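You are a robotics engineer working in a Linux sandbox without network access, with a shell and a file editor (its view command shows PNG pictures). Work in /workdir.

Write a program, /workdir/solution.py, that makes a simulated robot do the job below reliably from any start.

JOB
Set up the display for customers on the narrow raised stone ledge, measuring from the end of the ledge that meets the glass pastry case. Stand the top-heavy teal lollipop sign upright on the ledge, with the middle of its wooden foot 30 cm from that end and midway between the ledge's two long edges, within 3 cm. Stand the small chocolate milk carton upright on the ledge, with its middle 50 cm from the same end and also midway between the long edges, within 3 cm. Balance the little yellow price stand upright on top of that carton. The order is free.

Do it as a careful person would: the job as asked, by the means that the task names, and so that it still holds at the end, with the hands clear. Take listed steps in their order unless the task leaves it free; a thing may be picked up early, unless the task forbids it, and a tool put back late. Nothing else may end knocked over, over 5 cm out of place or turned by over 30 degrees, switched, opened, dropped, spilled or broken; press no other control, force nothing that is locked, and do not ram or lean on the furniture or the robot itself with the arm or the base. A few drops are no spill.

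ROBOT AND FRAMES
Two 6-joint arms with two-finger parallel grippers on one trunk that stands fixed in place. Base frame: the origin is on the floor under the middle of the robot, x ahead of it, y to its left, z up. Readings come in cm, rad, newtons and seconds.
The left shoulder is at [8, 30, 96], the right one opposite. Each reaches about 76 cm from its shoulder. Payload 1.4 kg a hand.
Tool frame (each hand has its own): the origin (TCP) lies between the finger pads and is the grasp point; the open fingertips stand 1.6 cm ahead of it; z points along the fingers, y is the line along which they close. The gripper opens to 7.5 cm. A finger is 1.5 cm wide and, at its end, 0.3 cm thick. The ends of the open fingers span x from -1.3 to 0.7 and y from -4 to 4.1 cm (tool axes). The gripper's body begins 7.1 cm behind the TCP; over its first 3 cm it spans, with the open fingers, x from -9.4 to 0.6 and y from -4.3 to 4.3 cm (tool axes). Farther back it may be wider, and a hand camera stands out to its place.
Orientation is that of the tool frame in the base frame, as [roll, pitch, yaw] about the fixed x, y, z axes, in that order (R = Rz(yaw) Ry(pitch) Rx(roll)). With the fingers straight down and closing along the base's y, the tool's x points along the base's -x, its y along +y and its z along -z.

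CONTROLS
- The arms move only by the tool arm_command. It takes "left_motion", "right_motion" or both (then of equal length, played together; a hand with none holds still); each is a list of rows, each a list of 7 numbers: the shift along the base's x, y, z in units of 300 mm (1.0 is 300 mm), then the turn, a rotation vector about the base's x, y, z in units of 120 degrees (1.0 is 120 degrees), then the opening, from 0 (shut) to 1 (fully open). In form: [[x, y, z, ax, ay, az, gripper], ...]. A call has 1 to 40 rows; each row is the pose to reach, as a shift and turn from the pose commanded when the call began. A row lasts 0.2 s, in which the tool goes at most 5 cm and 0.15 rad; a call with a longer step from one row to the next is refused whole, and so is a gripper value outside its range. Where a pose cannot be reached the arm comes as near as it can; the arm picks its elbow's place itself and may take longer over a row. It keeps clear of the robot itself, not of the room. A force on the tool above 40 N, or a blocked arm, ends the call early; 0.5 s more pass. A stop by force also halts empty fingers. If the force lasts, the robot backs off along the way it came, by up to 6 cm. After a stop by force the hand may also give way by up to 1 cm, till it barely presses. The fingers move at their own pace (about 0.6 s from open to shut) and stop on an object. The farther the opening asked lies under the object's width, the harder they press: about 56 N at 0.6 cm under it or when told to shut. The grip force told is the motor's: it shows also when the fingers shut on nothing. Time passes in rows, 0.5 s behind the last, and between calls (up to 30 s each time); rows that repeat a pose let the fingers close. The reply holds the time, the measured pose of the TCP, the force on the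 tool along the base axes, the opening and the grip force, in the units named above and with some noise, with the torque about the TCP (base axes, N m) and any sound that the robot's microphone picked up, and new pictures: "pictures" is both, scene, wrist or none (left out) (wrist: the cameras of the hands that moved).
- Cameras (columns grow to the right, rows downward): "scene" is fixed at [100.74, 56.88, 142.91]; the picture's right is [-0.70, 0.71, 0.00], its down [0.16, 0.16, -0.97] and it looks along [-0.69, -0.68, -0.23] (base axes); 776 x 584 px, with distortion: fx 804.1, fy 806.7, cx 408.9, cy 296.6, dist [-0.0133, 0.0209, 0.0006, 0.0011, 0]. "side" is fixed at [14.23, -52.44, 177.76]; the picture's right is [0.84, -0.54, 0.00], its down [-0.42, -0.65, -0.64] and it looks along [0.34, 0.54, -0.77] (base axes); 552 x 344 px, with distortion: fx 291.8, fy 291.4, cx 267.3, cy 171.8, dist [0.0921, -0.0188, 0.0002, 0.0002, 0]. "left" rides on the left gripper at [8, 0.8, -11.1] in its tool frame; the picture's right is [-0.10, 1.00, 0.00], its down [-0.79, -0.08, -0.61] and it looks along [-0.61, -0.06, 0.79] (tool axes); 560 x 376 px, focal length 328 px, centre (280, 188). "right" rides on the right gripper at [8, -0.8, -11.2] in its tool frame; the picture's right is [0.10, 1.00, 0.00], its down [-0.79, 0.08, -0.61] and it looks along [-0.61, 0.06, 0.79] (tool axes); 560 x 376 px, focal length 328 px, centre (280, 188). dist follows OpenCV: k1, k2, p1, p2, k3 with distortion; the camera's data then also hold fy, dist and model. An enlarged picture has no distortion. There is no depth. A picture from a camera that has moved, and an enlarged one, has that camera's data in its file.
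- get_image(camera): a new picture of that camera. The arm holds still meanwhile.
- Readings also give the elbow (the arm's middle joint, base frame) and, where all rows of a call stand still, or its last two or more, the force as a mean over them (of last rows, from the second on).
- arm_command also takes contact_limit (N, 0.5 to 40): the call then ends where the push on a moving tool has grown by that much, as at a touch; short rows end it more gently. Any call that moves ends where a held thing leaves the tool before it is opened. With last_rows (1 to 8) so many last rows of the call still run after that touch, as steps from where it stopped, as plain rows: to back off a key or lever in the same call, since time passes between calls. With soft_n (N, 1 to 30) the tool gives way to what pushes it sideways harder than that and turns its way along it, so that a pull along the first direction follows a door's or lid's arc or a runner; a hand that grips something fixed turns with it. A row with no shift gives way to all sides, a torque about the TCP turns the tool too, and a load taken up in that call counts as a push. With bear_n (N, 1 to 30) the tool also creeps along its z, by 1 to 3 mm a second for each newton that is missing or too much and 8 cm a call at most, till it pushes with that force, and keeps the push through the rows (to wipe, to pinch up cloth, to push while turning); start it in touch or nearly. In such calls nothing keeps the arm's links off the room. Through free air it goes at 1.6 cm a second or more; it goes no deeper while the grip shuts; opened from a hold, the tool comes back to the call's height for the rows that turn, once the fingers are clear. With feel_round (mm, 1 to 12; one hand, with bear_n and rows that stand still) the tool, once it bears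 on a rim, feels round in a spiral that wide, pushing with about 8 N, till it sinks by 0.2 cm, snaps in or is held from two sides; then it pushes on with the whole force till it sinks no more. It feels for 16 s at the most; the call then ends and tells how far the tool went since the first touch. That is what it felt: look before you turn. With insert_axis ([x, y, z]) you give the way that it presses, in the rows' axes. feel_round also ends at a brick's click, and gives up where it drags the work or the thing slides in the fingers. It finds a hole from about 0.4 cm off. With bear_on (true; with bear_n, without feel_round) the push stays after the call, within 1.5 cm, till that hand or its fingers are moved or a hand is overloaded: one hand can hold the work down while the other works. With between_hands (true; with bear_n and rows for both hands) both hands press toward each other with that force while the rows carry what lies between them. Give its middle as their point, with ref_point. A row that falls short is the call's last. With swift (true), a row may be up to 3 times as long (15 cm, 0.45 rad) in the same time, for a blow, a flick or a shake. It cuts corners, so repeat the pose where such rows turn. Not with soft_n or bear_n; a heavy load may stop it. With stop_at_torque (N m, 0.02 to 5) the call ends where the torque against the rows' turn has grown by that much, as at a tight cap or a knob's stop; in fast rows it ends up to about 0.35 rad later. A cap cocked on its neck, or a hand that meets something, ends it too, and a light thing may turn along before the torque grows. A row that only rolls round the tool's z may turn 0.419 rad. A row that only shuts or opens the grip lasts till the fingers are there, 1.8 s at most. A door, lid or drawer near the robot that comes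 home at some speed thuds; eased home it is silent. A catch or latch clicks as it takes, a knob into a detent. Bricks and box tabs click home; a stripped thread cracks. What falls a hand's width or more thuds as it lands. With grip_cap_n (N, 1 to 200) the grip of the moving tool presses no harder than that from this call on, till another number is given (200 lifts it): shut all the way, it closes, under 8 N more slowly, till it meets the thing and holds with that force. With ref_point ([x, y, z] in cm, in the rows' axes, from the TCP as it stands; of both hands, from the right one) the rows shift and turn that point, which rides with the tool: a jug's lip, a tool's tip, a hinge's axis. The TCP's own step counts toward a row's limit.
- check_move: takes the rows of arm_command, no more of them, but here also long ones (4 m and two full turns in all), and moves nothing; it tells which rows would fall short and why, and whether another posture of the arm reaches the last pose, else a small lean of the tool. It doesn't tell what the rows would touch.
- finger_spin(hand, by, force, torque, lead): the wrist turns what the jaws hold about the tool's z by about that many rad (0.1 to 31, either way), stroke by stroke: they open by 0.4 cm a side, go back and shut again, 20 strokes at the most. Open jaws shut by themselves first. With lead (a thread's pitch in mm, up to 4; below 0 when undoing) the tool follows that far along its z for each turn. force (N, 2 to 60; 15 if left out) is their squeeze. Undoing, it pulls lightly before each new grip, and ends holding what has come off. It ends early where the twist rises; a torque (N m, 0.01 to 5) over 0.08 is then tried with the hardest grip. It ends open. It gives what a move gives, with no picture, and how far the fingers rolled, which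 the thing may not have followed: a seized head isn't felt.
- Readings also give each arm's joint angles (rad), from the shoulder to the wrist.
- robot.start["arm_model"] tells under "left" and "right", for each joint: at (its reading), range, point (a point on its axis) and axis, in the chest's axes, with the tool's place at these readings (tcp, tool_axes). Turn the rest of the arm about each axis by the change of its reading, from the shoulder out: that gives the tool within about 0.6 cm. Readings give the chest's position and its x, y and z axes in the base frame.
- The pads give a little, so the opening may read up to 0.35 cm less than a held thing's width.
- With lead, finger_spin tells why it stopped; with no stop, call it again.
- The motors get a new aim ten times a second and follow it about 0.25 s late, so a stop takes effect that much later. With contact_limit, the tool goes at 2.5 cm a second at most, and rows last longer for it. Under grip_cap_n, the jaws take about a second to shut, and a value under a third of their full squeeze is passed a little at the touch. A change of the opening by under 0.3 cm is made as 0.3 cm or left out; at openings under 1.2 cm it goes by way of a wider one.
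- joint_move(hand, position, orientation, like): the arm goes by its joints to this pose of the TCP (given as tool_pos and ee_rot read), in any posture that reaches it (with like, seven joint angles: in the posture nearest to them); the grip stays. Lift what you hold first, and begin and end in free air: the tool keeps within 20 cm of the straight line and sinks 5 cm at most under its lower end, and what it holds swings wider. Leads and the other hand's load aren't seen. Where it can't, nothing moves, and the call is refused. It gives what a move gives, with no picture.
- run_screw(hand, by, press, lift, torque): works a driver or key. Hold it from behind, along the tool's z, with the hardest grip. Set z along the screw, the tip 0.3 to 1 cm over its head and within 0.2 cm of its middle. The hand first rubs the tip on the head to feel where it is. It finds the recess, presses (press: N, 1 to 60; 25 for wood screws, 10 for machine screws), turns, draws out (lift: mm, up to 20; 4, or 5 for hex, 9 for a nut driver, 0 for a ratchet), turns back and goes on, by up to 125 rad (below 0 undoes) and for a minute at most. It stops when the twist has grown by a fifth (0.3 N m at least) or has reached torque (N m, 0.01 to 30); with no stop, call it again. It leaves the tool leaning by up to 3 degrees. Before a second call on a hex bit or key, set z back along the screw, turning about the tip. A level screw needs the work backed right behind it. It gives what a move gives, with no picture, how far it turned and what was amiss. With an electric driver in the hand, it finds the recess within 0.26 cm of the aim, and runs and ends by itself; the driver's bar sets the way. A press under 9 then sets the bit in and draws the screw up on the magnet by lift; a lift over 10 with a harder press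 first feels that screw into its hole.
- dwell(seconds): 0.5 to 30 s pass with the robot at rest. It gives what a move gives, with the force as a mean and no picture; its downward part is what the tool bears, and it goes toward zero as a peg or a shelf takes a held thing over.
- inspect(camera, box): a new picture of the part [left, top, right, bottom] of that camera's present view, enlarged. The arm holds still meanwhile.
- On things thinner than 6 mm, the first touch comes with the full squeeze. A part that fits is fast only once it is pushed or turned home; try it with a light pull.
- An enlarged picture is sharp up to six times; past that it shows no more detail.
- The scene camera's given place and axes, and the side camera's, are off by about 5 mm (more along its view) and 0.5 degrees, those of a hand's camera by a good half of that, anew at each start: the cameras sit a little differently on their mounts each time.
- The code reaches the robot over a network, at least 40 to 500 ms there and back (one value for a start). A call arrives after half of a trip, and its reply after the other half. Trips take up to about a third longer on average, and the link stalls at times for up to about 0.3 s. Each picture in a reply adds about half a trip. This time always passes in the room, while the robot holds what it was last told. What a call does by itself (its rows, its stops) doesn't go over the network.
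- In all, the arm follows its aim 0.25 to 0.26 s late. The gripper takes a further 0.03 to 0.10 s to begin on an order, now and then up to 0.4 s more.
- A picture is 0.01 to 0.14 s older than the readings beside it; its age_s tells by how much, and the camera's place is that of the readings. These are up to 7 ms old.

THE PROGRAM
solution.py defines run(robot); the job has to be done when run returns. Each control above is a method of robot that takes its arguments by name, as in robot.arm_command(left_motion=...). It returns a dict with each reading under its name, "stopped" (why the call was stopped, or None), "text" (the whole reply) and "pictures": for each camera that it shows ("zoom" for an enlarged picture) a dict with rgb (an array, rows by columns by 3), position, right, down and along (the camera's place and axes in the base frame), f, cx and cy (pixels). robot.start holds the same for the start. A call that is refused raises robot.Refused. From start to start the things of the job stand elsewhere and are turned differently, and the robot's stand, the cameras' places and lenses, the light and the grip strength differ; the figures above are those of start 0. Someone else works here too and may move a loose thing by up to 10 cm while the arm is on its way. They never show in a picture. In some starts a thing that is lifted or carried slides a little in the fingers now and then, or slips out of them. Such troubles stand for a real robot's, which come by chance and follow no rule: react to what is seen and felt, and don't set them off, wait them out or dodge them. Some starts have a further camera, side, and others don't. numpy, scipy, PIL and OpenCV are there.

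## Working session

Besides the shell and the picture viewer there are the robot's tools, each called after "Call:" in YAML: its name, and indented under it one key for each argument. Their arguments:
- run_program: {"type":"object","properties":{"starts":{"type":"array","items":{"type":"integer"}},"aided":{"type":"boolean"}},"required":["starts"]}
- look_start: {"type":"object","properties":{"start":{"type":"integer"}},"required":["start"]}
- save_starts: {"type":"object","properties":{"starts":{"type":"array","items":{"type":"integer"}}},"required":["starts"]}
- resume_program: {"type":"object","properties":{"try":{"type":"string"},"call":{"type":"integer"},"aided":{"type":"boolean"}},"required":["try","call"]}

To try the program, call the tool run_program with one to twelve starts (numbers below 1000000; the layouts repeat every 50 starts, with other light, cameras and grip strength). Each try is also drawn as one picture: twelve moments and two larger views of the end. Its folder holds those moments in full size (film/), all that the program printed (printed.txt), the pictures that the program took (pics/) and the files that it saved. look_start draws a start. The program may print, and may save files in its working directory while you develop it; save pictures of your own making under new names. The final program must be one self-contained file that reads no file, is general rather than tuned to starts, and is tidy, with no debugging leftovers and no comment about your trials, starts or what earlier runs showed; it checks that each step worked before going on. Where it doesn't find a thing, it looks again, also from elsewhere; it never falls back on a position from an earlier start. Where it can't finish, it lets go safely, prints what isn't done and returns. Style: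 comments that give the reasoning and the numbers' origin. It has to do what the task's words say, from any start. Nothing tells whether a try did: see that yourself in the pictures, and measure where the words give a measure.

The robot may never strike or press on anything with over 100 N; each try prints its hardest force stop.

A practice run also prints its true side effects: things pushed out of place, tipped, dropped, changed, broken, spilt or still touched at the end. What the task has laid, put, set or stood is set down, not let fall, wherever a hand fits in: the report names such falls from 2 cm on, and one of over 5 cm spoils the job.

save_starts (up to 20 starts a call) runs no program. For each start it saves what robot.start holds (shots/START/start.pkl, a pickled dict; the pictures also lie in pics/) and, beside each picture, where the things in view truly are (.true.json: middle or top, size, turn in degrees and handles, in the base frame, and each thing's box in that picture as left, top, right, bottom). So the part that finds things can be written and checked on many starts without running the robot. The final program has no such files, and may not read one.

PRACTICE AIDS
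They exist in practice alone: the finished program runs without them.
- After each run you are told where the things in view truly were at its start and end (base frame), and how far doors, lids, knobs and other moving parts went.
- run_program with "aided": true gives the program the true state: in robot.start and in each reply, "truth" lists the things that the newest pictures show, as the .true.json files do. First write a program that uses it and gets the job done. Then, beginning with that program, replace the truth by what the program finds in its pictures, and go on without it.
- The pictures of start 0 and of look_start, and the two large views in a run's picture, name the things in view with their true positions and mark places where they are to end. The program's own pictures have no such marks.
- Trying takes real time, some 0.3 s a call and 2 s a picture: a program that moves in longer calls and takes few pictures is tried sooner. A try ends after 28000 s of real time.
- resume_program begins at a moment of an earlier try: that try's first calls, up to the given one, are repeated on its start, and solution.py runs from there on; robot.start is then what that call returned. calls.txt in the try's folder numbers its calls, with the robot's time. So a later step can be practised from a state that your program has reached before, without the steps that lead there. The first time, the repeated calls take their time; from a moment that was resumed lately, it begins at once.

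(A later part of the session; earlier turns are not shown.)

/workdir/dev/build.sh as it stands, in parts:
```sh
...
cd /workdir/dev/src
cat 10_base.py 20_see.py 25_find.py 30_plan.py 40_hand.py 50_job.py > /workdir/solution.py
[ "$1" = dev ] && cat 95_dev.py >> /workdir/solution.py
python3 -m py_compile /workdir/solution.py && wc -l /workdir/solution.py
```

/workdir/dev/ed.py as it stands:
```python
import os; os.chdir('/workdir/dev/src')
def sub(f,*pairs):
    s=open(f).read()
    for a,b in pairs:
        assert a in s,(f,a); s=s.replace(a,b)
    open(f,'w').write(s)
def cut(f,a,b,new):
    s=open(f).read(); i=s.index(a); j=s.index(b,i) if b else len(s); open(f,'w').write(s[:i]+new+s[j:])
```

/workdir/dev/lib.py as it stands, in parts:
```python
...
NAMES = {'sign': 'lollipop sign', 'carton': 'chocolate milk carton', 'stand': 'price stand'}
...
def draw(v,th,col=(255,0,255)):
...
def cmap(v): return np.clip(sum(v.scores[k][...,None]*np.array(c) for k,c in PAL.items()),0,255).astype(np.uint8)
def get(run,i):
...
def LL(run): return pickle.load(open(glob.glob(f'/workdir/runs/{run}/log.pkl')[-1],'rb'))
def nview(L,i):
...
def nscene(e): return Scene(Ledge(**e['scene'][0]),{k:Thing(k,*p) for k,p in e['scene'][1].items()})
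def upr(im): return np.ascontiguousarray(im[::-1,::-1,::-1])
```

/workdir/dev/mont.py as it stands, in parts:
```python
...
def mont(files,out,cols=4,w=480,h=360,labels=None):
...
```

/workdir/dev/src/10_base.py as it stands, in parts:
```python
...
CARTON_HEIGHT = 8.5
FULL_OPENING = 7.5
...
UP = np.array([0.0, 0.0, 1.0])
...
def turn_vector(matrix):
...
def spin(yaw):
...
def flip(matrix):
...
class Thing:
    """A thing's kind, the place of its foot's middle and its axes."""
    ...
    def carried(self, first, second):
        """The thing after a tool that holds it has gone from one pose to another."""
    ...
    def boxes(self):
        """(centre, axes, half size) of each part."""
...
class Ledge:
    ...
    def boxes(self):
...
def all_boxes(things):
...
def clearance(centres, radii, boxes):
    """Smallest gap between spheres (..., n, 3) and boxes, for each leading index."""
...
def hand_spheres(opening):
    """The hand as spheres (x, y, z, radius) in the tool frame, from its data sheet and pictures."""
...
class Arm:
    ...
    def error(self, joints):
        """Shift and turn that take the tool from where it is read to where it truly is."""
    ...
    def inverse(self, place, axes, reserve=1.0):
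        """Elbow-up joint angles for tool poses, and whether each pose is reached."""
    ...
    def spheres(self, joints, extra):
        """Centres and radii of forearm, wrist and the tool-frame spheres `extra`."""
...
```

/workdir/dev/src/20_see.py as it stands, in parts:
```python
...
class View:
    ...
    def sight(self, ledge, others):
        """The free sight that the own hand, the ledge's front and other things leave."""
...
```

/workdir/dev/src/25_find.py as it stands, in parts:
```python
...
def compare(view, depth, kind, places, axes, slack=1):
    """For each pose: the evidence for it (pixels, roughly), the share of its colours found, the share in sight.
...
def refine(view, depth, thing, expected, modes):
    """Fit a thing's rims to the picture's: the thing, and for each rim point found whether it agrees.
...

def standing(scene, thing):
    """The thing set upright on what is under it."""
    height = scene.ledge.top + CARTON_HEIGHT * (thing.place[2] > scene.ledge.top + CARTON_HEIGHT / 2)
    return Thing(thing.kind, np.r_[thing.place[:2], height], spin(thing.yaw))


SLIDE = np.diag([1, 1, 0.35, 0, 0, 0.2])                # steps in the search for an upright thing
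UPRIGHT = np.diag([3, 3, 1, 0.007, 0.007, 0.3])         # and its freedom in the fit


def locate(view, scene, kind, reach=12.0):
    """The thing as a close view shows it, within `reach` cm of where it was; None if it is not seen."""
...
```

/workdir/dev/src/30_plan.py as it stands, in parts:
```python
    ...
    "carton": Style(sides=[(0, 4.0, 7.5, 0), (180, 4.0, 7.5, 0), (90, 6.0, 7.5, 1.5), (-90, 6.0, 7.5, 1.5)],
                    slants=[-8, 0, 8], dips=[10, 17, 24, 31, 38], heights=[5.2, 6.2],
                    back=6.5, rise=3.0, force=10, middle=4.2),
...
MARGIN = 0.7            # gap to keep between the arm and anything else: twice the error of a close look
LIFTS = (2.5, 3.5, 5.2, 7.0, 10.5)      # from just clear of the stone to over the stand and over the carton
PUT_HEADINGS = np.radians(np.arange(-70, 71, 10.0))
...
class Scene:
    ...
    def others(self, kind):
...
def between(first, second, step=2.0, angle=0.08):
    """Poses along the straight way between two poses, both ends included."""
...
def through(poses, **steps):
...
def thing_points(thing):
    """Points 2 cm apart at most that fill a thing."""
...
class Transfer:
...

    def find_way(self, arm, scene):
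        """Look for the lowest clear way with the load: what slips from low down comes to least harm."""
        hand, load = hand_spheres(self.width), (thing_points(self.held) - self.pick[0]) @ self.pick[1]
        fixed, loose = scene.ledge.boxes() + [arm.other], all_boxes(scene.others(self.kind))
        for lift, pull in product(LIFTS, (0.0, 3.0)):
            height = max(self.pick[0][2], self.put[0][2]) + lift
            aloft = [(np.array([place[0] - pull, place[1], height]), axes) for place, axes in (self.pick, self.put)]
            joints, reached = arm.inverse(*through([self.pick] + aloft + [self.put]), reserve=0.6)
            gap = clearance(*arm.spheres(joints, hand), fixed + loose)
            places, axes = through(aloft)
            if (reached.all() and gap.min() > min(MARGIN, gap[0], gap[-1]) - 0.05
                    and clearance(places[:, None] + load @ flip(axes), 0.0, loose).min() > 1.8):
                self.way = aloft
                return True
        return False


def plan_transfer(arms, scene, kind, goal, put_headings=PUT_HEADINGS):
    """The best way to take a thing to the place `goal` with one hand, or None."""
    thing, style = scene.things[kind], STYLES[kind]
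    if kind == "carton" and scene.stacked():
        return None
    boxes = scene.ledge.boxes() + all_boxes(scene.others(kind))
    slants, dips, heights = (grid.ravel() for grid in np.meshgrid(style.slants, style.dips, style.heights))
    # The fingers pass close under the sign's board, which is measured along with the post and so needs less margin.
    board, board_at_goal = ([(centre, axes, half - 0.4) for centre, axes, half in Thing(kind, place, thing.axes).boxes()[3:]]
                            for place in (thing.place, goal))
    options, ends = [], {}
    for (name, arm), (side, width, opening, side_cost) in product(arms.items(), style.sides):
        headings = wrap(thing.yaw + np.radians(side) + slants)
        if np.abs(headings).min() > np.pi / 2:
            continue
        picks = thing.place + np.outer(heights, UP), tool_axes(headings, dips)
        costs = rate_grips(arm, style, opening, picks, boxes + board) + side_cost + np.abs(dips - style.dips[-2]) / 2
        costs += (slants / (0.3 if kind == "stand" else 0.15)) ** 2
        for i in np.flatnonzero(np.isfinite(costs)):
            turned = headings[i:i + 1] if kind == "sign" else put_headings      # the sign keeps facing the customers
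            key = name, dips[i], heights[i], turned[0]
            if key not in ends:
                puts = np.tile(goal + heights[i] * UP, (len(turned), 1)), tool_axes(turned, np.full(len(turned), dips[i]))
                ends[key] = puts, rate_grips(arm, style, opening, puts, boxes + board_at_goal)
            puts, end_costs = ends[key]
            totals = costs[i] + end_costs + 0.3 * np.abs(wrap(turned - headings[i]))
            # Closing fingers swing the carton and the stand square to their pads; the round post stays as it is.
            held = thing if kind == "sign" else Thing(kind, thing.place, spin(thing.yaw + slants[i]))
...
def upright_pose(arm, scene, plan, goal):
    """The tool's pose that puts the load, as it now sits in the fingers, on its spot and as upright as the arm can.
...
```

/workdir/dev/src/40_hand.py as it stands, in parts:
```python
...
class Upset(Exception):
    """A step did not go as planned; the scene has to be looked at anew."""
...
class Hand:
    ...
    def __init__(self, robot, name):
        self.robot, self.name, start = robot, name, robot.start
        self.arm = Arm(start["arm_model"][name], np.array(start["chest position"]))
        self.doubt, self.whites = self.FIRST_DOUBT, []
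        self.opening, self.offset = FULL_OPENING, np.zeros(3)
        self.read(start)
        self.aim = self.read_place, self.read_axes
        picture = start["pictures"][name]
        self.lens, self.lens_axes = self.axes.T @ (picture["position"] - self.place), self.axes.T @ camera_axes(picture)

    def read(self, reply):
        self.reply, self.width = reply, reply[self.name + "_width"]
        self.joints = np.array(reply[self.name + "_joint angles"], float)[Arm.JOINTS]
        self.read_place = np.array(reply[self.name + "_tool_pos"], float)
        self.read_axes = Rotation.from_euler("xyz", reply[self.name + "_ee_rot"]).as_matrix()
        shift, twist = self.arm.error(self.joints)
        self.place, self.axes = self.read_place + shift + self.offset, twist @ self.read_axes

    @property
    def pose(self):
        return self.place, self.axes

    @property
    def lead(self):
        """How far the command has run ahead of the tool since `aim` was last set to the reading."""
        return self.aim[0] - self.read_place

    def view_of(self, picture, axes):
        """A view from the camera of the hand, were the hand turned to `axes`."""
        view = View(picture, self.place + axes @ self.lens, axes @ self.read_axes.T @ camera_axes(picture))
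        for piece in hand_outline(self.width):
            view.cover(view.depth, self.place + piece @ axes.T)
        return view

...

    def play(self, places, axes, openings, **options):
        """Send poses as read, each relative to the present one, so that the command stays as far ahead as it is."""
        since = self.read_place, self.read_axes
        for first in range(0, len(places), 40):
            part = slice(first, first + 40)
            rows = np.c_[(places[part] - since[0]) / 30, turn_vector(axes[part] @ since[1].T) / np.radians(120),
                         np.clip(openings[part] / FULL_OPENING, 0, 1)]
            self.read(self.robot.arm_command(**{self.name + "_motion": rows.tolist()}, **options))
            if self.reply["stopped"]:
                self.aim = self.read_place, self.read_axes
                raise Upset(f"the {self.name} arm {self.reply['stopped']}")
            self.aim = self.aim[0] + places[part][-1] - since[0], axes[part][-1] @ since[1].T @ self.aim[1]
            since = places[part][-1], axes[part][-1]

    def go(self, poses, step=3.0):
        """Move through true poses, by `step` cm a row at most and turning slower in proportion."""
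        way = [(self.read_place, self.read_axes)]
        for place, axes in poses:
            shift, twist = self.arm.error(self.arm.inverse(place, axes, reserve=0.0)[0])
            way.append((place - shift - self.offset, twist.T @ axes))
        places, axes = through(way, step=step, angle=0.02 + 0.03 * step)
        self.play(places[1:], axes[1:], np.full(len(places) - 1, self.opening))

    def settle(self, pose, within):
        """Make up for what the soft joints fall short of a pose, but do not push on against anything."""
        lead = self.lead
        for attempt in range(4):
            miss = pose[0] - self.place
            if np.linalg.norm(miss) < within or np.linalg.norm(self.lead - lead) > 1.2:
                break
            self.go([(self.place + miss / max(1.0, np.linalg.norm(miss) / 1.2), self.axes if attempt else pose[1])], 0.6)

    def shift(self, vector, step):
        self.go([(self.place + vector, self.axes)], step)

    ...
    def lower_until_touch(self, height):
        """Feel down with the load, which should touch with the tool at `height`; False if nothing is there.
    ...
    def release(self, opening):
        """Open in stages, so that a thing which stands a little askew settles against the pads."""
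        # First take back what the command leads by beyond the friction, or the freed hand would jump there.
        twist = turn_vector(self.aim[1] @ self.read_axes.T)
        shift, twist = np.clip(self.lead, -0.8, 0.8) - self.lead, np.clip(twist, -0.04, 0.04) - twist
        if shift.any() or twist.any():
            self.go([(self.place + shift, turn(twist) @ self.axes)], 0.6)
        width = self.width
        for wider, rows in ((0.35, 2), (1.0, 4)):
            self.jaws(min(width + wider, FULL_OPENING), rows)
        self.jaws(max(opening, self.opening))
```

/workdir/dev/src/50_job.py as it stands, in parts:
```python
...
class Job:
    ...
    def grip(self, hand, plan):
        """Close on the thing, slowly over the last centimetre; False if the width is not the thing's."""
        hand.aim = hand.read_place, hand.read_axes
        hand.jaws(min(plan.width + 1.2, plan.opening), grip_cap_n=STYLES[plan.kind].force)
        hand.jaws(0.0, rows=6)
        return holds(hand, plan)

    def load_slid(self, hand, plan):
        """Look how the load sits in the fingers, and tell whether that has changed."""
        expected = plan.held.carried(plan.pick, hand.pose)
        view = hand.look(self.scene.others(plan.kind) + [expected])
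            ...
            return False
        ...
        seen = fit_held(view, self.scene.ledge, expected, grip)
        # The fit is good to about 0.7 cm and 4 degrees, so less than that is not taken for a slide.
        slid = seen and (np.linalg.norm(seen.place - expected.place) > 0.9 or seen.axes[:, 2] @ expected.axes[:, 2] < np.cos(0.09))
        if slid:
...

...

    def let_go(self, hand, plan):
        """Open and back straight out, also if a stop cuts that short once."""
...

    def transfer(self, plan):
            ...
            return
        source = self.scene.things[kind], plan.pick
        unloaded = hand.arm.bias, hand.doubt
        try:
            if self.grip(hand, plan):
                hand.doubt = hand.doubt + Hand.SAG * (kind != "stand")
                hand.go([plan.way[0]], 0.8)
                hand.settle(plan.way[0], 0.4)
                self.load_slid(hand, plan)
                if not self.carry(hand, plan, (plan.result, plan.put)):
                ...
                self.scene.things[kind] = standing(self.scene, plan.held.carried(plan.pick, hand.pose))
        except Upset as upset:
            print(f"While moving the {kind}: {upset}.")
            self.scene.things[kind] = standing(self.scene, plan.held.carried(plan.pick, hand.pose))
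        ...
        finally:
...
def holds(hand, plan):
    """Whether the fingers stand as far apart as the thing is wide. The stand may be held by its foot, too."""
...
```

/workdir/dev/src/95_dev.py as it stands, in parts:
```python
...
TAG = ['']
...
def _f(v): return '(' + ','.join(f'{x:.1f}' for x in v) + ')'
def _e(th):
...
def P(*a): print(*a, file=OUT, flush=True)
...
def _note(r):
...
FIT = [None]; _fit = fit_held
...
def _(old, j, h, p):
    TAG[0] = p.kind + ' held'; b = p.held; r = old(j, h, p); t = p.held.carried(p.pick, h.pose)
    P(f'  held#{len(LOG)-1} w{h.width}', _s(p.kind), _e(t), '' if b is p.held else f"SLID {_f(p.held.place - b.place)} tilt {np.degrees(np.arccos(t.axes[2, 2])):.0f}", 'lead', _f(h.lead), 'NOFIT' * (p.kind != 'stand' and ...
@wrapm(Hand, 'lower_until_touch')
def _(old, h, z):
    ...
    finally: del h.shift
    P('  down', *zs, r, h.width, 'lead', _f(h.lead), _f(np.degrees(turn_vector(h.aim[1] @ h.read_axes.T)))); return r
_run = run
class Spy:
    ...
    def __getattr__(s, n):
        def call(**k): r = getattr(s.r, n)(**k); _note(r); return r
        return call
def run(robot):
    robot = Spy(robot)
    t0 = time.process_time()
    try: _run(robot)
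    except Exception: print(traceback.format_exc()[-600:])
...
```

```bash
cd /workdir/dev; cat > t17.py <<'E'
from lib import *
L=LL('011_start102')
for i in (15,16,17): e=L[i]; print(i,e['read_place'],e['place'],e['joints'],e['truth'][NAMES['carton']]['centre'],e['clock'])
E
python3 t17.py
cat > /workdir/solution.py <<'E'
import numpy as np
def run(robot):
    def show(r): print(r['right_tool_pos'],r['right_joint angles'],r['stopped'],[l for l in r['text'].split('\n') if not l.startswith(('left_','right_','chest'))])
    show(robot.start)
    show(robot.arm_command(right_motion=[[0,0,z/30,0,0,0,0] for z in np.linspace(0,5.2,8)[1:]]))
    for i in range(3): show(robot.arm_command(right_motion=[[0,0,z/30,0,0,0,0] for z in (.3,.6)]))
E
```

```text
15 [ 41.57  14.95 114.95] [ 41.67  14.27 113.66] [0.98 0.35 1.27 0.23 1.87 0.13] [47.0, 18.7, 108.7] 96.9
16 [ 46.81  19.26 115.11] [ 46.91  18.41 113.54] [0.94 0.73 0.64 0.49 1.83 0.12] [46.9, 19.0, 108.8] 112.2
17 [ 46.54  18.9  118.43] [ 46.66  18.08 116.85] [0.94 0.85 0.29 0.69 1.83 0.12] [46.7, 18.6, 112.2] 113.8
```

Call:
resume_program:
  try: "011_start102"
  call: 68

```text
start 102: the program ran to its end; ended at 114 s after 4 calls; force stops 0; side effects: choc is still touched; picture: runs/013_start102/film.png
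truly, at the start (base frame, cm): lollipop sign middle [50.1, -20.0, 116.9], turned -90.0 degrees; customers' ledge top [51.2, 36.2, 104.5], turned -90.0 degrees; chocolate milk carton middle [47.0, 18.7, 108.7], turned 38.0 degrees; price stand middle [50.2, -0.2, 106.1], turned 179.0 degrees; sandwich press plug middle [57.3, 43.0, 97.5], turned 90.0 degrees; tumbler middle [65.0, 21.0, 94.6], turned -90.0 degrees; steel milk jug middle [65.5, 9.5, 95.5], turned 0.0 degrees
truly, at the end (base frame, cm): lollipop sign middle [51.3, -28.1, 117.0], turned -90.0 degrees; customers' ledge top [51.2, 36.2, 104.5], turned -90.0 degrees; chocolate milk carton middle [46.6, 18.3, 110.1], turned 38.0 degrees; price stand middle [50.2, -0.2, 106.1], turned 179.0 degrees; steel milk jug middle [65.5, 9.5, 95.5], turned 0.0 degrees; tumbler middle [65.0, 21.0, 94.6], turned -90.0 degrees; sandwich press plug middle [57.3, 43.0, 97.5], turned 90.0 degrees; sugar pourer middle [63.5, -1.5, 96.7], turned -90.0 degrees
[46.71, 18.95, 111.93] [0.937, 0.618, 0.0, 0.995, 0.23, 1.829, 0.11] None ['clock: 108.2', "right joints allow a turn about the tool's z of: [1.92, -2.094]"]
[46.7, 18.89, 114.83] [0.935, 0.763, 0.0, 0.572, 0.569, 1.829, 0.108] None ['clock: 110.3', "right joints allow a turn about the tool's z of: [1.92, -2.094]"]
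[46.66, 18.8, 115.46] [0.935, 0.796, 0.0, 0.48, 0.63, 1.829, 0.108] None ['clock: 111.5', "right joints allow a turn about the tool's z of: [1.92, -2.094]"]
[46.67, 18.78, 116.03] [0.935, 0.852, 0.0, 0.347, 0.705, 1.829, 0.108] None ['clock: 112.6', "right joints allow a turn about the tool's z of: [1.92, 0.0]"]
[46.67, 18.81, 116.08] [0.935, 0.871, 0.0, 0.307, 0.726, 1.829, 0.108] None ['clock: 113.5', 'right hand out of reach, approached as far as the arm can: row 1 (row 1: the arm is stretched; short by 0.4 cm and 0.0 rad)', "right joints allow a turn about the tool's z of: [1.92, 0.0]"]
```

```bash
cd /workdir/dev; cp -r src old/src_c4a; cat > e1.py <<'E'
from ed import *
f='40_hand.py'
sub(f,("        self.aim = self.read_place, self.read_axes\n        picture","        picture"))
cut(f,"    @property\n    def lead","    def view_of","")
cut(f,"    def play(","    def shift(",'''    def play(self, places, axes, openings, **options):
        """Send up to 40 poses as read, relative to the present one, so that the command stays as far ahead as it is."""
        rows = np.c_[(places - self.read_place) / 30, turn_vector(axes @ self.read_axes.T) / np.radians(120),
                     np.clip(openings / FULL_OPENING, 0, 1)]
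        self.read(self.robot.arm_command(**{self.name + "_motion": rows.tolist()}, **options))
        if self.reply["stopped"]:
            raise Upset(f"the {self.name} arm {self.reply['stopped']}")

    def go(self, poses, step=3.0):
        """Move through true poses, by `step` cm a row at most and turning slower in proportion."""
        for place, axes in poses:
            shift, twist = self.arm.error(self.arm.inverse(place, axes, reserve=0.0)[0])
            target = place - shift - self.offset, twist.T @ axes
            # A call ends early at a row out of reach; the sag of the joints alone stays under 3 cm.
            for _ in range(4):
                places, tilts = between((self.read_place, self.read_axes), target, step, 0.02 + 0.03 * step)
                self.play(places[1:41], tilts[1:41], np.full(len(places[1:41]), self.opening))
                if len(places) <= 41 and np.linalg.norm(self.read_place - target[0]) < 3.5:
                    break
            else:
                raise Upset(f"the {self.name} arm does not get to {np.round(place)}")

    def settle(self, pose, within):
        """Make up for what the soft joints fall short of a pose. Only upwards may that take more than 1.2 cm of push."""
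        push = np.zeros(3)
        for attempt in range(4):
            miss = pose[0] - self.place
            if np.linalg.norm(miss) < within or np.linalg.norm(np.minimum(push, [99, 99, 0])) > 1.2:
                break
            aim = self.place + miss / max(1.0, np.linalg.norm(miss) / 1.2)
            self.go([(aim, self.axes if attempt else pose[1])], 0.6)
            push += aim - self.place

''')
cut(f,"        # First take back","        width = self.width","")
f='25_find.py'
cut(f,"def standing(","SLIDE =",'''def standing(scene, thing):
    """The thing set upright on what is under it: the ledge or, for the stand, the carton."""
    carton = scene.things.get("carton")
    on_carton = (thing.kind == "stand" and carton and thing.place[2] > scene.ledge.top + CARTON_HEIGHT / 2
                 and np.linalg.norm((thing.place - carton.place)[:2]) < 5)
    return Thing(thing.kind, np.r_[thing.place[:2], scene.ledge.top + (CARTON_HEIGHT if on_carton else 0)], spin(thing.yaw))


''')
f='30_plan.py'
sub(f,("LIFTS = (2.5, 3.5, 5.2, 7.0, 10.5) ","LIFTS = (2.5, 3.5, 6.2, 8.5, 10.5) "),
 ("heights=[5.2, 6.2]","heights=[4.8, 5.5, 6.2]"),
 ("costs += (slants / (0.3 if kind == \"stand\" else 0.15)) ** 2\n","costs += (slants / (0.3 if kind == \"stand\" else 0.15)) ** 2\n        costs += 0.3 * (heights - heights.min())      # a low grip leaves room for a slide\n"))
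cut(f,"    def find_way(","def plan_transfer",'''    def find_way(self, arm, scene):
        """Look for the lowest clear way with the load: what slips from low down comes to least harm."""
        hand, load = hand_spheres(self.width), (thing_points(self.held) - self.pick[0]) @ self.pick[1]
        fixed, loose = scene.ledge.boxes() + [arm.other], all_boxes(scene.others(self.kind))
        room = 1.8 if self.kind == "stand" else 2.9     # under the load, for a slide; the stand would be out of the fingers
        for lift, pull in product(LIFTS, (0.0, 3.0)):
            height = max(self.pick[0][2], self.put[0][2]) + lift
            aloft = [(np.array([place[0] - pull, place[1], height]), axes) for place, axes in (self.pick, self.put)]
            joints, reached = arm.inverse(*through([self.pick] + aloft + [self.put]), reserve=0.6)
            gap = clearance(*arm.spheres(joints, hand), fixed + loose)
            places, axes = through(aloft)
            points = places[:, None] + load @ flip(axes)
            if (reached.all() and gap.min() > min(MARGIN, gap[0], gap[-1]) - 0.05
                    and min(clearance(points - by * UP, 0.0, loose).min() for by in (0, room - 1.7)) > 1.7
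                    and arm.inverse(places + 2 * UP, axes, reserve=0.6)[1].all()):      # the command runs ahead of a load
                self.way = aloft
                return True
        return False


''')
f='50_job.py'
sub(f,("        hand.aim = hand.read_place, hand.read_axes\n",""))
cut(f,"        # The fit is good to","    def let_go",'''        if seen is None:
            return False
        # The fit errs by up to 1 cm and 7 degrees, so less than that is not taken for a slide or a swing.
        drop, swung = expected.place[2] - seen.place[2], seen.axes[:, 2] @ expected.axes[:, 2] < np.cos(np.radians(10))
        if swung or drop > 1.2:
            plan.held = (seen if swung else Thing(plan.kind, expected.place - drop * UP, expected.axes)).carried(grip, plan.pick)
        return swung or drop > 1.2

    def set_down(self, hand, plan, goal):
        """Lower the load on to `goal`, the thing as it is to stand with its tool pose; False if it finds no support."""
        put = upright_pose(hand.arm, self.scene, plan, goal)
        hover = put[0] + 1.8 * UP, put[1]
        hand.go([hover], 0.6)
        hand.settle(hover, 0.2)
        if not holds(hand, plan):
            raise Upset("it left the fingers")
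        return hand.lower_until_touch(put[0][2])

    def carry(self, hand, plan):
        """Lift the gripped thing and stand it on its goal, or else where it was."""
        source = self.scene.things[plan.kind], plan.pick
        hand.go([plan.way[0]], 0.8)
        hand.settle(plan.way[0], 0.4)
        if self.load_slid(hand, plan):
            print(f"The {plan.kind} has slid in the fingers; setting it down to take it afresh.")
        else:
            hand.go([plan.way[1]], 1.5)
            self.load_slid(hand, plan)
            if self.set_down(hand, plan, (plan.result, plan.put)):
                return
            print(f"Nothing is under the {plan.kind}; taking it back.")
            hand.go(plan.way[::-1], 1.5)
        self.set_down(hand, plan, source)

''')
cut(f,"        source = self.scene.things[kind], plan.pick\n        unloaded","        except Upset as upset:\n            print(f\"While",'''        unloaded = hand.arm.bias, hand.doubt
        try:
            if self.grip(hand, plan):
                hand.doubt = hand.doubt + Hand.SAG * (kind != "stand")
                self.carry(hand, plan)
                self.scene.things[kind] = standing(self.scene, plan.held.carried(plan.pick, hand.pose))
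''')
f='95_dev.py'
sub(f,(" 'lead', _f(h.lead), 'NOFIT'"," FIT[0] and p.kind != 'stand' and f'fit {_e(FIT[0])} t{np.degrees(np.arccos(FIT[0].axes[2, 2])):.0f}' or '', 'NOFIT'"),
 (", 'lead', _f(h.lead), _f(np.degrees(turn_vector(h.aim[1] @ h.read_axes.T))))",")"),
 ("def call(**k): r = getattr(s.r, n)(**k); _note(r); return r","""def call(**k):
            r = getattr(s.r, n)(**k); _note(r)
            for l in r.get('text', '').split('\\n'):
                if n == 'arm_command' and not l.startswith(('left_', 'right_', 'chest', 'clock', 'truth')) and 'joints allow' not in l: P('    !!', TAG[0], l[:150])
            return r"""))
E
python3 e1.py; ./build.sh dev; cat tplan.py | head -40; time python3 tplan.py
```

```text
1423 /workdir/solution.py
from lib import *
d=load(0); arms={h:Arm(d['arm_model'][h],np.array(d['chest position'])) for h in('left','right')}
for a in arms.values(): j,ok=a.inverse(*a.park); print(j,ok,a.slack(j))
rng=np.random.default_rng(int(sys.argv[1]) if len(sys.argv)>1 else 0); nz=len(sys.argv)>1
for s in range(20):
    T=truth(s); l=T["customers' ledge"]['top']; L=Ledge(l[0]-7,l[1]-95,104.5)
    S=Scene(L,{k:Thing(k,np.r_[T[n]['centre'][:2]+nz*rng.normal(size=2)*[1,3*(k!='sign')],104.5],spin(np.radians(T[n]['yaw'])+nz*rng.normal()*(0.05 if k=='sign' else 2))) for k,n in NAMES.items()})
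    if any(crowds(t,S.others(t.kind),0.5) for t in S.things.values()): continue
    out=f'{s:2d} '; t0=time.time()
    for it in range(7):
        if not S.open_steps(): break
        p=next_transfer(arms,S)
        if p is None: out+='NONE'; break
        aside=np.linalg.norm(p.result.place-S.goal(p.kind))>.5
        out+=f'| {p.kind[:2]}{"*" if aside else ""} {p.hand[0]} c{p.cost:.1f} '+(f'w{p.width:.0f} az{np.degrees(heading_of(p.pick)):.0f}>{np.degrees(heading_of(p.put)):.0f} ' if p.kind!='sign' else f'h{p.pick[0][2]-104.5:.1f} ')+f'd{np.degrees(-np.arcsin(p.pick[1][2,2])):.0f} up{p.way[0][0][2]-p.pick[0][2]:.0f} '
        S=S.with_thing(p.result)
    print(out,round(time.time()-t0,1),flush=True)
[-0.2  -0.64  1.7   1.32  1.43 -0.15] True 0.15266659361523743
[-0.21 -0.64  1.7   1.32  1.43 -0.15] True 0.15275003950712113
 0 | si r c0.1 h5.5 d11 up2 | st* l c5.6 w0 az-68>-40 d37 up2 | ca l c1.4 w4 az-67>-50 d24 up6 | st l c0.8 w0 az-40>-50 d14 up11  4.8
 1 | si r c4.0 h5.5 d17 up2 | ca l c0.3 w4 az8>0 d24 up6 | st l c0.9 w0 az11>0 d14 up11  1.1
 2 | si r c0.1 h5.5 d11 up2 | ca r c0.2 w4 az38>30 d17 up6 | st r c0.7 w0 az-1>30 d14 up11  1.4
 3 | si r c0.1 h5.5 d11 up2 | st* r c4.4 w0 az25>-20 d14 up2 | ca r c0.0 w4 az53>50 d31 up2 | st r c1.2 w0 az-10>-10 d14 up11  7.1
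 4 | si r c0.1 h5.5 d11 up2 | ca l c1.6 w6 az-36>-40 d24 up6 | st r c0.7 w0 az22>50 d14 up11  1.3
 5 | si r c0.1 h5.5 d11 up2 | st* l c3.8 w0 az-66>-40 d37 up2 | ca l c0.0 w4 az-44>-40 d31 up6 | st l c1.9 w0 az-30>-40 d26 up11  2.5
 6 | si r c0.1 h5.5 d11 up2 | ca l c1.6 w6 az-17>-20 d24 up6 | st l c0.9 w0 az3>-10 d14 up11  1.6
 7 | si r c0.1 h5.5 d11 up2 | st* l c3.7 w0 az-59>-40 d37 up2 | ca l c0.1 w4 az-54>-50 d31 up6 | st l c2.4 w0 az-20>-50 d20 up11  2.7
 8 | si r c0.1 h5.5 d11 up2 | ca l c0.3 w4 az10>-20 d17 up6 | st l c1.0 w0 az-41>-30 d14 up11  1.3
 9 | si r c0.1 h5.5 d11 up2 | ca l c0.0 w4 az-3>0 d31 up6 | st l c0.7 w0 az-31>0 d14 up11  1.5
10 | si r c0.1 h5.5 d11 up2 | ca l c0.4 w4 az33>0 d10 up6 | st l c1.2 w0 az-10>-40 d14 up11  2.1
11 | si r c0.1 h5.5 d11 up2 | ca l c1.5 w6 az-30>-30 d31 up6 | st r c0.6 w0 az42>50 d14 up11  1.4
12 | si r c0.1 h5.5 d11 up2 | st* l c5.0 w0 az43>-20 d20 up2 | ca l c0.3 w4 az28>0 d17 up6 | st l c0.6 w0 az-20>-10 d14 up11  3.9
13 | si r c0.1 h5.5 d11 up2 | ca l c0.1 w4 az-18>-20 d24 up6 | st l c0.8 w0 az29>-20 d14 up11  1.4
14 | si r c0.1 h5.5 d11 up2 | ca l c1.0 w4 az37>-30 d17 up6 | st l c3.7 w0 az-29>-40 d14 up11  1.5
15 | si r c0.1 h5.5 d11 up2 | ca l c0.5 w4 az14>0 d10 up6 | st r c2.0 w0 az35>0 d14 up11  1.3
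16 | si r c0.1 h5.5 d11 up2 | ca l c3.1 w6 az33>-20 d17 up6 | st l c1.1 w0 az-27>-40 d14 up11  1.8
17 | si r c0.1 h5.5 d11 up2 | ca l c0.1 w4 az-8>-10 d24 up6 | st l c1.0 w0 az28>-10 d14 up11  1.6
18 | si r c0.1 h5.5 d11 up2 | st* l c1.3 w0 az9>-20 d14 up2 | ca l c1.6 w6 az-9>-20 d24 up6 | st l c0.8 w0 az-20>-20 d14 up11  5.4
19 | si r c0.1 h5.5 d11 up2 | ca l c0.1 w4 az-15>-20 d24 up6 | st l c0.6 w0 az-5>-20 d14 up11  1.4
real	0m48.015s
user	0m46.171s
sys	0m0.928s
```

Call:
run_program:
  starts: [104,105,106,107,108,109,110,111]
  aided: true

```text
start 104: the program ran to its end; ended at 183 s after 137 calls; force stops 0; side effects: none; picture: runs/014_start104/film.png
truly, at the start (base frame, cm): lollipop sign middle [50.8, -17.0, 116.9], turned -90.0 degrees; customers' ledge top [51.2, 36.2, 104.5], turned -90.0 degrees; chocolate milk carton middle [52.6, 24.8, 108.7], turned -126.0 degrees; price stand middle [51.0, 3.9, 106.1], turned -158.0 degrees; tumbler middle [65.0, 21.0, 94.6], turned -90.0 degrees; espresso cup middle [70.5, 31.0, 92.8], turned 10.0 degrees; steel milk jug middle [65.5, 9.5, 95.5], turned 0.0 degrees
truly, at the end (base frame, cm): lollipop sign middle [50.6, -28.5, 116.9], turned -89.0 degrees; customers' ledge top [51.2, 36.2, 104.5], turned -90.0 degrees; chocolate milk carton middle [51.0, -9.8, 108.7], turned -131.0 degrees; price stand middle [51.5, -10.1, 114.6], turned -140.0 degrees
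The sign, the carton and the price stand are in place.

start 105: the program ran to its end; ended at 278 s after 182 calls; force stops 0; side effects: none; picture: runs/014_start105/film.png
truly, at the start (base frame, cm): lollipop sign middle [53.9, -11.6, 116.9], turned -90.0 degrees; customers' ledge top [51.2, 41.2, 104.5], turned -90.0 degrees; chocolate milk carton middle [52.9, 29.0, 108.7], turned 136.0 degrees; price stand middle [53.4, 7.5, 106.1], turned 104.0 degrees; tumbler middle [65.0, 26.0, 94.6], turned -90.0 degrees; steel milk jug middle [65.5, 14.5, 95.5], turned 0.0 degrees; espresso cup middle [70.5, 36.0, 92.8], turned 10.0 degrees
truly, at the end (base frame, cm): lollipop sign middle [51.1, -23.9, 116.9], turned -90.0 degrees; chocolate milk carton middle [51.3, -4.3, 108.7], turned 140.0 degrees; price stand middle [51.2, -5.1, 114.6], turned 150.0 degrees
The sign, the carton and the price stand are in place.

start 106: the program ran to its end; ended at 248 s after 172 calls; force stops 0; side effects: none; picture: runs/014_start106/film.png
truly, at the start (base frame, cm): lollipop sign middle [49.4, -14.3, 116.9], turned -90.0 degrees; customers' ledge top [51.2, 36.2, 104.5], turned -90.0 degrees; chocolate milk carton middle [49.7, 28.8, 108.7], turned 73.0 degrees; price stand middle [51.2, 14.1, 106.1], turned 3.0 degrees; tumbler middle [65.0, 21.0, 94.6], turned -90.0 degrees; espresso cup middle [70.5, 31.0, 92.8], turned 10.0 degrees; steel milk jug middle [65.5, 9.5, 95.5], turned 0.0 degrees
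truly, at the end (base frame, cm): lollipop sign middle [50.8, -28.6, 117.0], turned -90.0 degrees; customers' ledge top [51.2, 36.2, 104.5], turned -90.0 degrees; chocolate milk carton middle [51.3, -9.9, 108.7], turned 70.0 degrees; price stand middle [51.5, -9.3, 114.6], turned -20.0 degrees
The sign, the carton and the price stand are in place.

start 107: the program ran to its end; ended at 287 s after 192 calls; force stops 0; side effects: none; picture: runs/014_start107/film.png
truly, at the start (base frame, cm): lollipop sign middle [51.7, -4.8, 116.9], turned -90.0 degrees; customers' ledge top [51.2, 46.2, 104.5], turned -90.0 degrees; chocolate milk carton middle [52.1, 25.6, 108.7], turned 126.0 degrees; price stand middle [53.9, 10.0, 106.1], turned -69.0 degrees; tumbler middle [65.0, 31.0, 94.6], turned -90.0 degrees; steel milk jug middle [65.5, 19.5, 95.5], turned 0.0 degrees; espresso cup middle [70.5, 41.0, 92.8], turned 10.0 degrees; sugar pourer middle [63.5, 8.5, 96.7], turned -90.0 degrees
truly, at the end (base frame, cm): lollipop sign middle [51.0, -17.8, 116.9], turned -89.0 degrees; customers' ledge top [51.2, 46.2, 104.5], turned -90.0 degrees; chocolate milk carton middle [51.2, 2.4, 108.7], turned 130.0 degrees; price stand middle [51.6, 2.3, 114.6], turned -50.0 degrees
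The sign, the carton and the price stand are in place.

start 108: the program ran to its end; ended at 310 s after 229 calls; force stops 0; side effects: none; picture: runs/014_start108/film.png
truly, at the start (base frame, cm): lollipop sign middle [56.7, -17.5, 116.9], turned -90.0 degrees; customers' ledge top [56.2, 36.2, 104.5], turned -90.0 degrees; chocolate milk carton middle [55.4, 26.3, 108.7], turned -170.0 degrees; price stand middle [55.4, -0.6, 106.1], turned 139.0 degrees; tumbler middle [70.0, 21.0, 94.6], turned -90.0 degrees; steel milk jug middle [70.5, 9.5, 95.5], turned 0.0 degrees; espresso cup middle [75.5, 31.0, 92.8], turned 10.0 degrees
truly, at the end (base frame, cm): lollipop sign middle [56.0, -28.7, 117.0], turned -91.0 degrees; customers' ledge top [56.2, 36.2, 104.5], turned -90.0 degrees; chocolate milk carton middle [55.8, -9.8, 108.7], turned 179.0 degrees; price stand middle [55.5, -10.5, 114.6], turned 139.0 degrees
The carton has slid in the fingers; setting it down to take it afresh.
The carton has slid in the fingers; setting it down to take it afresh.
The sign, the carton and the price stand are in place.

start 109: the program ran to its end; ended at 227 s after 129 calls; force stops 0; side effects: none; picture: runs/014_start109/film.png
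truly, at the start (base frame, cm): lollipop sign middle [49.3, -1.0, 116.9], turned -90.0 degrees; customers' ledge top [51.2, 46.2, 104.5], turned -90.0 degrees; chocolate milk carton middle [53.2, 20.3, 108.7], turned 177.0 degrees; price stand middle [50.1, 11.8, 106.1], turned 149.0 degrees; tumbler middle [65.0, 31.0, 94.6], turned -90.0 degrees; steel milk jug middle [65.5, 19.5, 95.5], turned 0.0 degrees; espresso cup middle [70.5, 41.0, 92.8], turned 10.0 degrees; sugar pourer middle [63.5, 8.5, 96.7], turned -90.0 degrees
truly, at the end (base frame, cm): lollipop sign middle [51.0, -18.6, 116.9], turned -90.0 degrees; customers' ledge top [51.2, 46.2, 104.5], turned -90.0 degrees; chocolate milk carton middle [51.5, 0.9, 108.7], turned -180.0 degrees; price stand middle [51.9, 0.6, 114.6], turned 170.0 degrees
The sign, the carton and the price stand are in place.

start 110: the program ran to its end; ended at 183 s after 131 calls; force stops 0; side effects: none; picture: runs/014_start110/film.png
truly, at the start (base frame, cm): lollipop sign middle [55.0, -14.8, 116.9], turned -90.0 degrees; customers' ledge top [56.2, 36.2, 104.5], turned -90.0 degrees; chocolate milk carton middle [55.5, 23.6, 108.7], turned -147.0 degrees; price stand middle [57.5, 5.5, 106.1], turned 170.0 degrees; tumbler middle [70.0, 21.0, 94.6], turned -90.0 degrees; steel milk jug middle [70.5, 9.5, 95.5], turned 0.0 degrees; espresso cup middle [75.5, 31.0, 92.8], turned 10.0 degrees
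truly, at the end (base frame, cm): lollipop sign middle [56.1, -29.2, 116.9], turned -90.0 degrees; customers' ledge top [56.2, 36.2, 104.5], turned -90.0 degrees; chocolate milk carton middle [56.1, -9.7, 108.7], turned 180.0 degrees; price stand middle [56.1, -9.6, 114.6], turned 140.0 degrees
The sign, the carton and the price stand are in place.

start 111: the program ran to its end; ended at 202 s after 122 calls; force stops 0; side effects: none; picture: runs/014_start111/film.png
truly, at the start (base frame, cm): lollipop sign middle [52.2, -4.1, 116.9], turned -90.0 degrees; customers' ledge top [51.2, 41.2, 104.5], turned -90.0 degrees; chocolate milk carton middle [51.5, 25.0, 108.7], turned -120.0 degrees; price stand middle [50.4, 13.7, 106.1], turned 42.0 degrees; tumbler middle [65.0, 26.0, 94.6], turned -90.0 degrees; steel milk jug middle [65.5, 14.5, 95.5], turned 0.0 degrees; espresso cup middle [70.5, 36.0, 92.8], turned 10.0 degrees
truly, at the end (base frame, cm): lollipop sign middle [52.2, -4.1, 116.9], turned -90.0 degrees; customers' ledge top [51.2, 41.2, 104.5], turned -90.0 degrees; chocolate milk carton middle [51.5, 25.0, 108.7], turned -120.0 degrees; price stand middle [50.4, 13.7, 106.1], turned 42.0 degrees
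Stopped, since too many attempts failed. Not done: sign, carton, stand.
```

```bash
cd /workdir/runs; cat 014_start111/dev.txt | cut -c1-150 | head -40; echo; for r in 04 05 06 07 08 09 10; do echo == $r; grep -E '!!|SLID|NOFIT|ABAND|None|noedge|False|^    #|^survey' 014_start1$r/dev.txt | cut -c1-170; done
```

```text
survey 4 (0.1,0.6) (1.6,0.7,0.0)2 (0.1,1.1,0.0)9 (0.9,0.5,0.0)1
  look#4-4 ca l (0.2,0.3,0.0)1 off (-0.6,0.0,0.6)  [51.5,25.0,108.7] y-120 t0
  look#5-6 st l (0.5,0.2,0.0)1 off (-0.7,0.0,0.2)  [50.4,13.7,106.1] y42 t0
  look#7-7 si l (0.4,0.7,0.0)0 off (-0.7,0.0,0.3) noedge [52.2,-4.1,116.9] y-90 t0
  look#8-8 si r (0.3,0.3,0.0)-0 off (-0.2,0.0,0.4)  [52.2,-4.1,116.9] y-90 t0
sign r c0.1 w1.0 az-0>-0 dip11 up2.5 t46
  pre#9 None [52.2,-4.1,116.9] y-90 t0
  APPROACH ABANDONED
  look#10-10 si r (0.2,0.0,0.0)-0 off (-0.4,0.0,0.2)  [52.2,-4.1,116.9] y-90 t0
sign r c0.1 w1.0 az-0>-0 dip11 up2.5 t55
  pre#11 (-9.0,-1.1,-0.3) [52.2,-4.1,116.9] y-90 t0
  APPROACH ABANDONED
    #12 sign look: sign (8.9,1.1,0.1) (0.2,-0.0,0.2)-0
  look#12-13 si r (0.2,0.0,0.0)-0 off (-0.4,0.0,0.2)  [52.2,-4.1,116.9] y-90 t0
sign r c0.1 w1.0 az-0>-0 dip11 up2.5 t68
  pre#14 (-9.0,-1.1,-0.3) [52.2,-4.1,116.9] y-90 t0
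  APPROACH ABANDONED
    #15 sign look: sign (9.0,0.9,0.1) (0.3,-0.2,0.2)-0
  look#15-16 si r (0.3,-0.0,0.0)-0 off (-0.4,0.0,0.2)  [52.2,-4.1,116.9] y-90 t0
sign r c0.1 w1.0 az-0>-0 dip11 up2.5 t78
  pre#17 None [52.2,-4.1,116.9] y-90 t0
  APPROACH ABANDONED
  look#18-18 si r (0.2,-0.2,0.0)-0 off (-0.5,0.0,0.3)  [52.2,-4.1,116.9] y-90 t0
sign r c0.1 w1.0 az-0>-0 dip11 up2.5 t89
  pre#19 (-9.1,-1.1,-0.4) [52.2,-4.1,116.9] y-90 t0
  APPROACH ABANDONED
    #20 sign look: sign (9.1,0.9,0.2) (0.3,-0.3,0.3)-0
  look#20-21 si r (0.3,0.0,0.0)-0 off (-0.4,0.0,0.1)  [52.2,-4.1,116.9] y-90 t0
sign r c0.1 w1.0 az-0>-0 dip11 up2.5 t100
  pre#22 (-9.0,-1.0,-0.4) [52.2,-4.1,116.9] y-90 t0
  APPROACH ABANDONED
    #23 sign look: sign (8.9,0.7,0.1) (0.2,-0.2,0.2)-0
  look#23-24 si r (0.2,-0.1,0.0)-0 off (-0.5,0.0,0.1)  [52.2,-4.1,116.9] y-90 t0
sign r c0.1 w1.0 az-0>-0 dip11 up2.5 t111
  pre#25 None [52.2,-4.1,116.9] y-90 t0
  APPROACH ABANDONED
  look#26-26 si r (0.3,-0.1,0.0)-0 off (-0.5,0.0,0.2)  [52.2,-4.1,116.9] y-90 t0
sign r c0.1 w1.0 az-0>-0 dip11 up2.5 t120
  pre#27 None [52.2,-4.1,116.9] y-90 t0
  APPROACH ABANDONED

== 04
survey 4 (1.0,-0.1) (0.9,-0.0,0.0)0 (-0.6,0.7,0.0)4 (0.6,0.8,0.0)7
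  look#16-16 ca l (1.4,0.2,0.0)0 off (1.5,0.0,-0.3) noedge [51.0,-9.8,108.7] y-131 t0
    #20 stand look: stand None None
  look#27-28 st r (0.3,-0.2,0.0)0 off (-0.1,0.0,-0.4) noedge [51.5,-10.1,114.6] y-140 t0
== 05
survey 4 (1.2,0.1) (0.9,0.4,0.0)-1 (0.8,0.3,0.0)1 (1.3,0.4,0.0)0
    #32 stand look: stand (2.2,-1.8,-0.3) (3.6,-0.7,-0.3)-0
    #33 stand look: stand (-2.4,1.6,0.4) (1.2,0.9,0.1)-1
  look#30-37 st l (1.4,1.0,0.0)-0 off (0.4,0.0,-0.2) noedge [51.2,-5.1,114.6] y150 t0
== 06
survey 4 (-0.0,-0.4) (0.8,-0.4,0.0)-4 (-0.6,0.8,0.0)0 (1.0,-0.9,0.0)-2
  look#5-6 st l (-0.1,0.3,0.0)-0 off (0.5,0.0,0.0) noedge [51.2,14.1,106.1] y3 t0
  APPROACH ABANDONED
    #9 sign look: sign (8.5,1.3,0.2) (0.4,-1.0,0.2)-0
  pre#11 None [49.4,-14.3,116.9] y-90 t0
  APPROACH ABANDONED
  APPROACH ABANDONED
    #14 sign look: sign (9.7,0.8,-0.0) (-0.1,-0.7,0.0)0
  APPROACH ABANDONED
    #17 sign look: sign (8.7,0.7,0.0) (0.1,-0.8,0.1)0
  APPROACH ABANDONED
    #20 sign look: sign (8.5,0.7,0.1) (-0.1,-0.8,0.2)0
  APPROACH ABANDONED
    #23 sign look: sign (9.8,0.9,0.1) (-0.1,-0.7,0.1)1
  APPROACH ABANDONED
    #26 sign look: sign (9.7,0.8,-0.0) (-0.1,-0.7,0.0)0
  look#36-36 ca l (0.1,0.6,0.0)-4 off (0.4,0.0,-0.0) noedge [51.3,-9.9,108.7] y70 t0
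  look#37-38 st l (0.0,0.2,0.0)-0 off (0.4,0.0,0.1) noedge [51.2,14.1,106.1] y3 t0
  look#42-43 st l (-0.3,0.9,0.0)-1 off (0.4,0.0,-0.1) noedge [51.5,-9.3,114.6] y-20 t0
== 07
survey 4 (0.3,0.7) (1.0,0.1,0.0)1 (0.3,0.0,0.0)-0 (0.0,-0.1,0.0)-7
  look#7-7 si l (0.3,-0.1,0.0)0 off (-0.6,0.0,0.4) noedge [51.7,-4.8,116.9] y-90 t0
  pre#9 None [51.7,-4.8,116.9] y-90 t0
  APPROACH ABANDONED
    #17 carton look: carton (2.9,0.3,-0.2) (3.1,-0.4,-0.1)1
    #18 stand look: stand (-3.0,0.1,0.2) (-0.6,-0.6,0.2)-0
  look#25-25 ca l (0.3,-0.7,0.0)-0 off (-0.6,0.0,0.3) noedge [52.1,25.6,108.7] y126 t0
  look#30-31 st l (-0.1,-0.9,0.0)-0 off (-0.4,0.0,0.0) noedge [53.9,10.3,106.1] y-40 t0
  look#35-36 st l (-0.7,-0.0,0.0)1 off (-0.4,0.0,-0.4) noedge [51.6,2.3,114.6] y-50 t0
  look#37-37 ca l (0.6,0.2,0.0)1 off (-0.4,0.0,-0.1) noedge [51.2,2.4,108.7] y130 t0
== 08
survey 4 (-0.1,-0.3) (-0.1,0.9,0.0)5 (0.2,1.0,0.0)9 (0.8,1.2,0.0)-1
  held#16 w3.98 [52.6,26.6,112.1] y-171 t1 (-0.4,0.1,-0.2)1 SLID (-0.0,-0.0,-3.0) tilt 0 fit (0.0,0.2,-0.2)2 t2 
  held#22 w3.98 [53.0,27.1,111.0] y-170 t1 (-0.3,0.1,-0.2)0 SLID (0.1,-0.0,-4.4) tilt 2 fit (0.0,0.1,-0.2)1 t2 
  look#30-30 ca l (0.0,0.7,0.0)0 off (-0.8,0.0,-0.5) noedge [55.8,-9.8,108.7] y179 t0
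  APPROACH ABANDONED
  look#34-34 ca l (-0.1,0.5,0.0)-0 off (-0.7,0.0,-0.3) noedge [55.8,-9.8,108.7] y179 t0
    #35 stand look: stand None None
    #36 stand look: stand (7.1,-5.2,0.3) (0.1,1.2,0.3)-0
  APPROACH ABANDONED
  look#40-40 ca l (0.1,0.6,0.0)-0 off (-0.5,0.0,-0.4) noedge [55.8,-9.8,108.7] y179 t0
    #41 stand look: stand (2.6,0.8,0.2) (0.2,1.1,0.2)-0
  pre#43 None [55.4,-0.6,106.1] y139 t0
    #46 stand look: stand None None
    #50 stand look: stand (3.5,-0.0,-8.3) (3.6,1.4,-8.3)-23
    #51 stand look: stand None None
  look#46-53 st l (-0.0,1.3,0.0)0 off (-0.6,0.0,-0.3) noedge [55.5,-10.5,114.6] y139 t0
== 09
survey 4 (0.1,-0.0) (-0.1,0.0,0.0)-3 (0.5,0.2,0.0)4 (0.4,0.7,0.0)1
  look#4-4 ca l (0.2,-0.0,0.0)-1 off (0.0,0.0,-0.1) noedge [53.2,20.3,108.7] y177 t0
  look#7-7 si l (0.5,0.1,0.0)0 off (0.1,0.0,-0.0) noedge [49.3,-1.0,116.9] y-90 t0
  look#15-15 ca l (0.3,0.2,0.0)-1 off (0.2,0.0,-0.1) noedge [53.2,20.3,108.7] y177 t0
  look#19-19 ca l (0.4,0.1,0.0)-0 off (0.2,0.0,-0.1) noedge [51.5,0.9,108.7] y-180 t0
  look#27-27 ca l (0.0,0.0,0.0)-0 off (-0.1,0.0,0.0) noedge [51.5,0.9,108.7] y-180 t0
== 10
survey 4 (-0.3,-0.7) (1.0,1.3,0.0)4 (0.7,0.5,0.0)1 (0.6,1.7,0.0)1
  look#5-6 st l (-0.1,0.3,0.0)0 off (-1.8,0.0,0.4) noedge [57.5,5.5,106.1] y170 t0
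    #7 sign look: sign (-1.9,-1.7,0.3) (-1.0,-0.5,0.3)-0
  look#16-16 ca l (-0.0,-0.2,0.0)-1 off (-1.7,0.0,0.8) noedge [56.1,-9.7,108.7] y180 t0
  look#17-18 st l (0.1,0.2,0.0)0 off (-1.7,0.0,0.5) noedge [57.5,5.5,106.1] y170 t0
    #22 stand look: stand None None
    #23 stand look: stand None None
    #24 stand look: stand None None
  look#22-27 st l (0.5,0.7,0.0)-0 off (-1.7,0.0,-0.0) noedge [56.1,-9.6,114.6] y140 t0
  look#28-28 ca l (0.1,-0.3,0.0)-1 off (-1.7,0.0,-0.1) noedge [56.1,-9.7,108.7] y180 t0
```

```bash
cd /workdir/dev; cat > t18.py <<'E'
from lib import *
# locate on logged pictures: [(run,i)], shows fit (magenta) + colour map
ims=[];lab=[];cm=[]
for run,i in eval(sys.argv[1]):
    L=LL(run); e=L[i]; v=nview(L,i); k=e['tag'].split()[0]; S=nscene(e); b=S.things[k]
    z='zoom' in e['tag']
    r=locate(v,S,k,2.0 if z else 12.0); T=e['truth'][NAMES[k]]
    d=v.sight(S.ledge,S.others(k)); th,ag=refine(v,d,b,b,UPRIGHT)
    print(run,i,e['tag'],r and (r.place-b.place).round(1),'| at before:',(th.place-b.place).round(1),np.ravel(compare(v,d,k,th.place[None],th.axes[None])),len(ag),ag.mean().round(2), '| found:',r and np.ravel(compare(v,d,k,r.place[None],r.axes[None])))
    im=draw(v,r); v2=v.rgb; v.rgb=im; im=draw(v,b,(0,255,0)); v.rgb=v2
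    ims.append(upr(im)); cm.append(upr(cmap(v))); lab.append(f'{run[-3:]} {i}')
n=len(ims); w=min(560,1880//min(n,4))
mont(ims+cm*(n<=4),'m1.png',min(4,n),w,w*376//560,lab+['']*n)
E
python3 t18.py "[('014_start111',9),('014_start111',11),('014_start106',8),('014_start107',9)]"
```

```text
014_start111 9 sign pre None | at before: [-0.5 -0.2  0.4] [4924.03    0.75    0.68] 81 0.74 | found: None
014_start111 11 sign pre [-9.  -1.1 -0.3] | at before: [-0.5  0.1  0.2] [5852.75    0.81    0.67] 66 0.8 | found: [7735.23    0.71    0.54]
014_start106 8 sign pre [-8.2 -1.5 -1.1] | at before: [-0.4 -0.   0.4] [5739.11    0.8     0.68] 93 0.7 | found: [2929.63    0.58    0.4 ]
014_start107 9 sign pre None | at before: [0.  0.1 0.5] [5048.87    0.77    0.67] 82 0.65 | found: None
```

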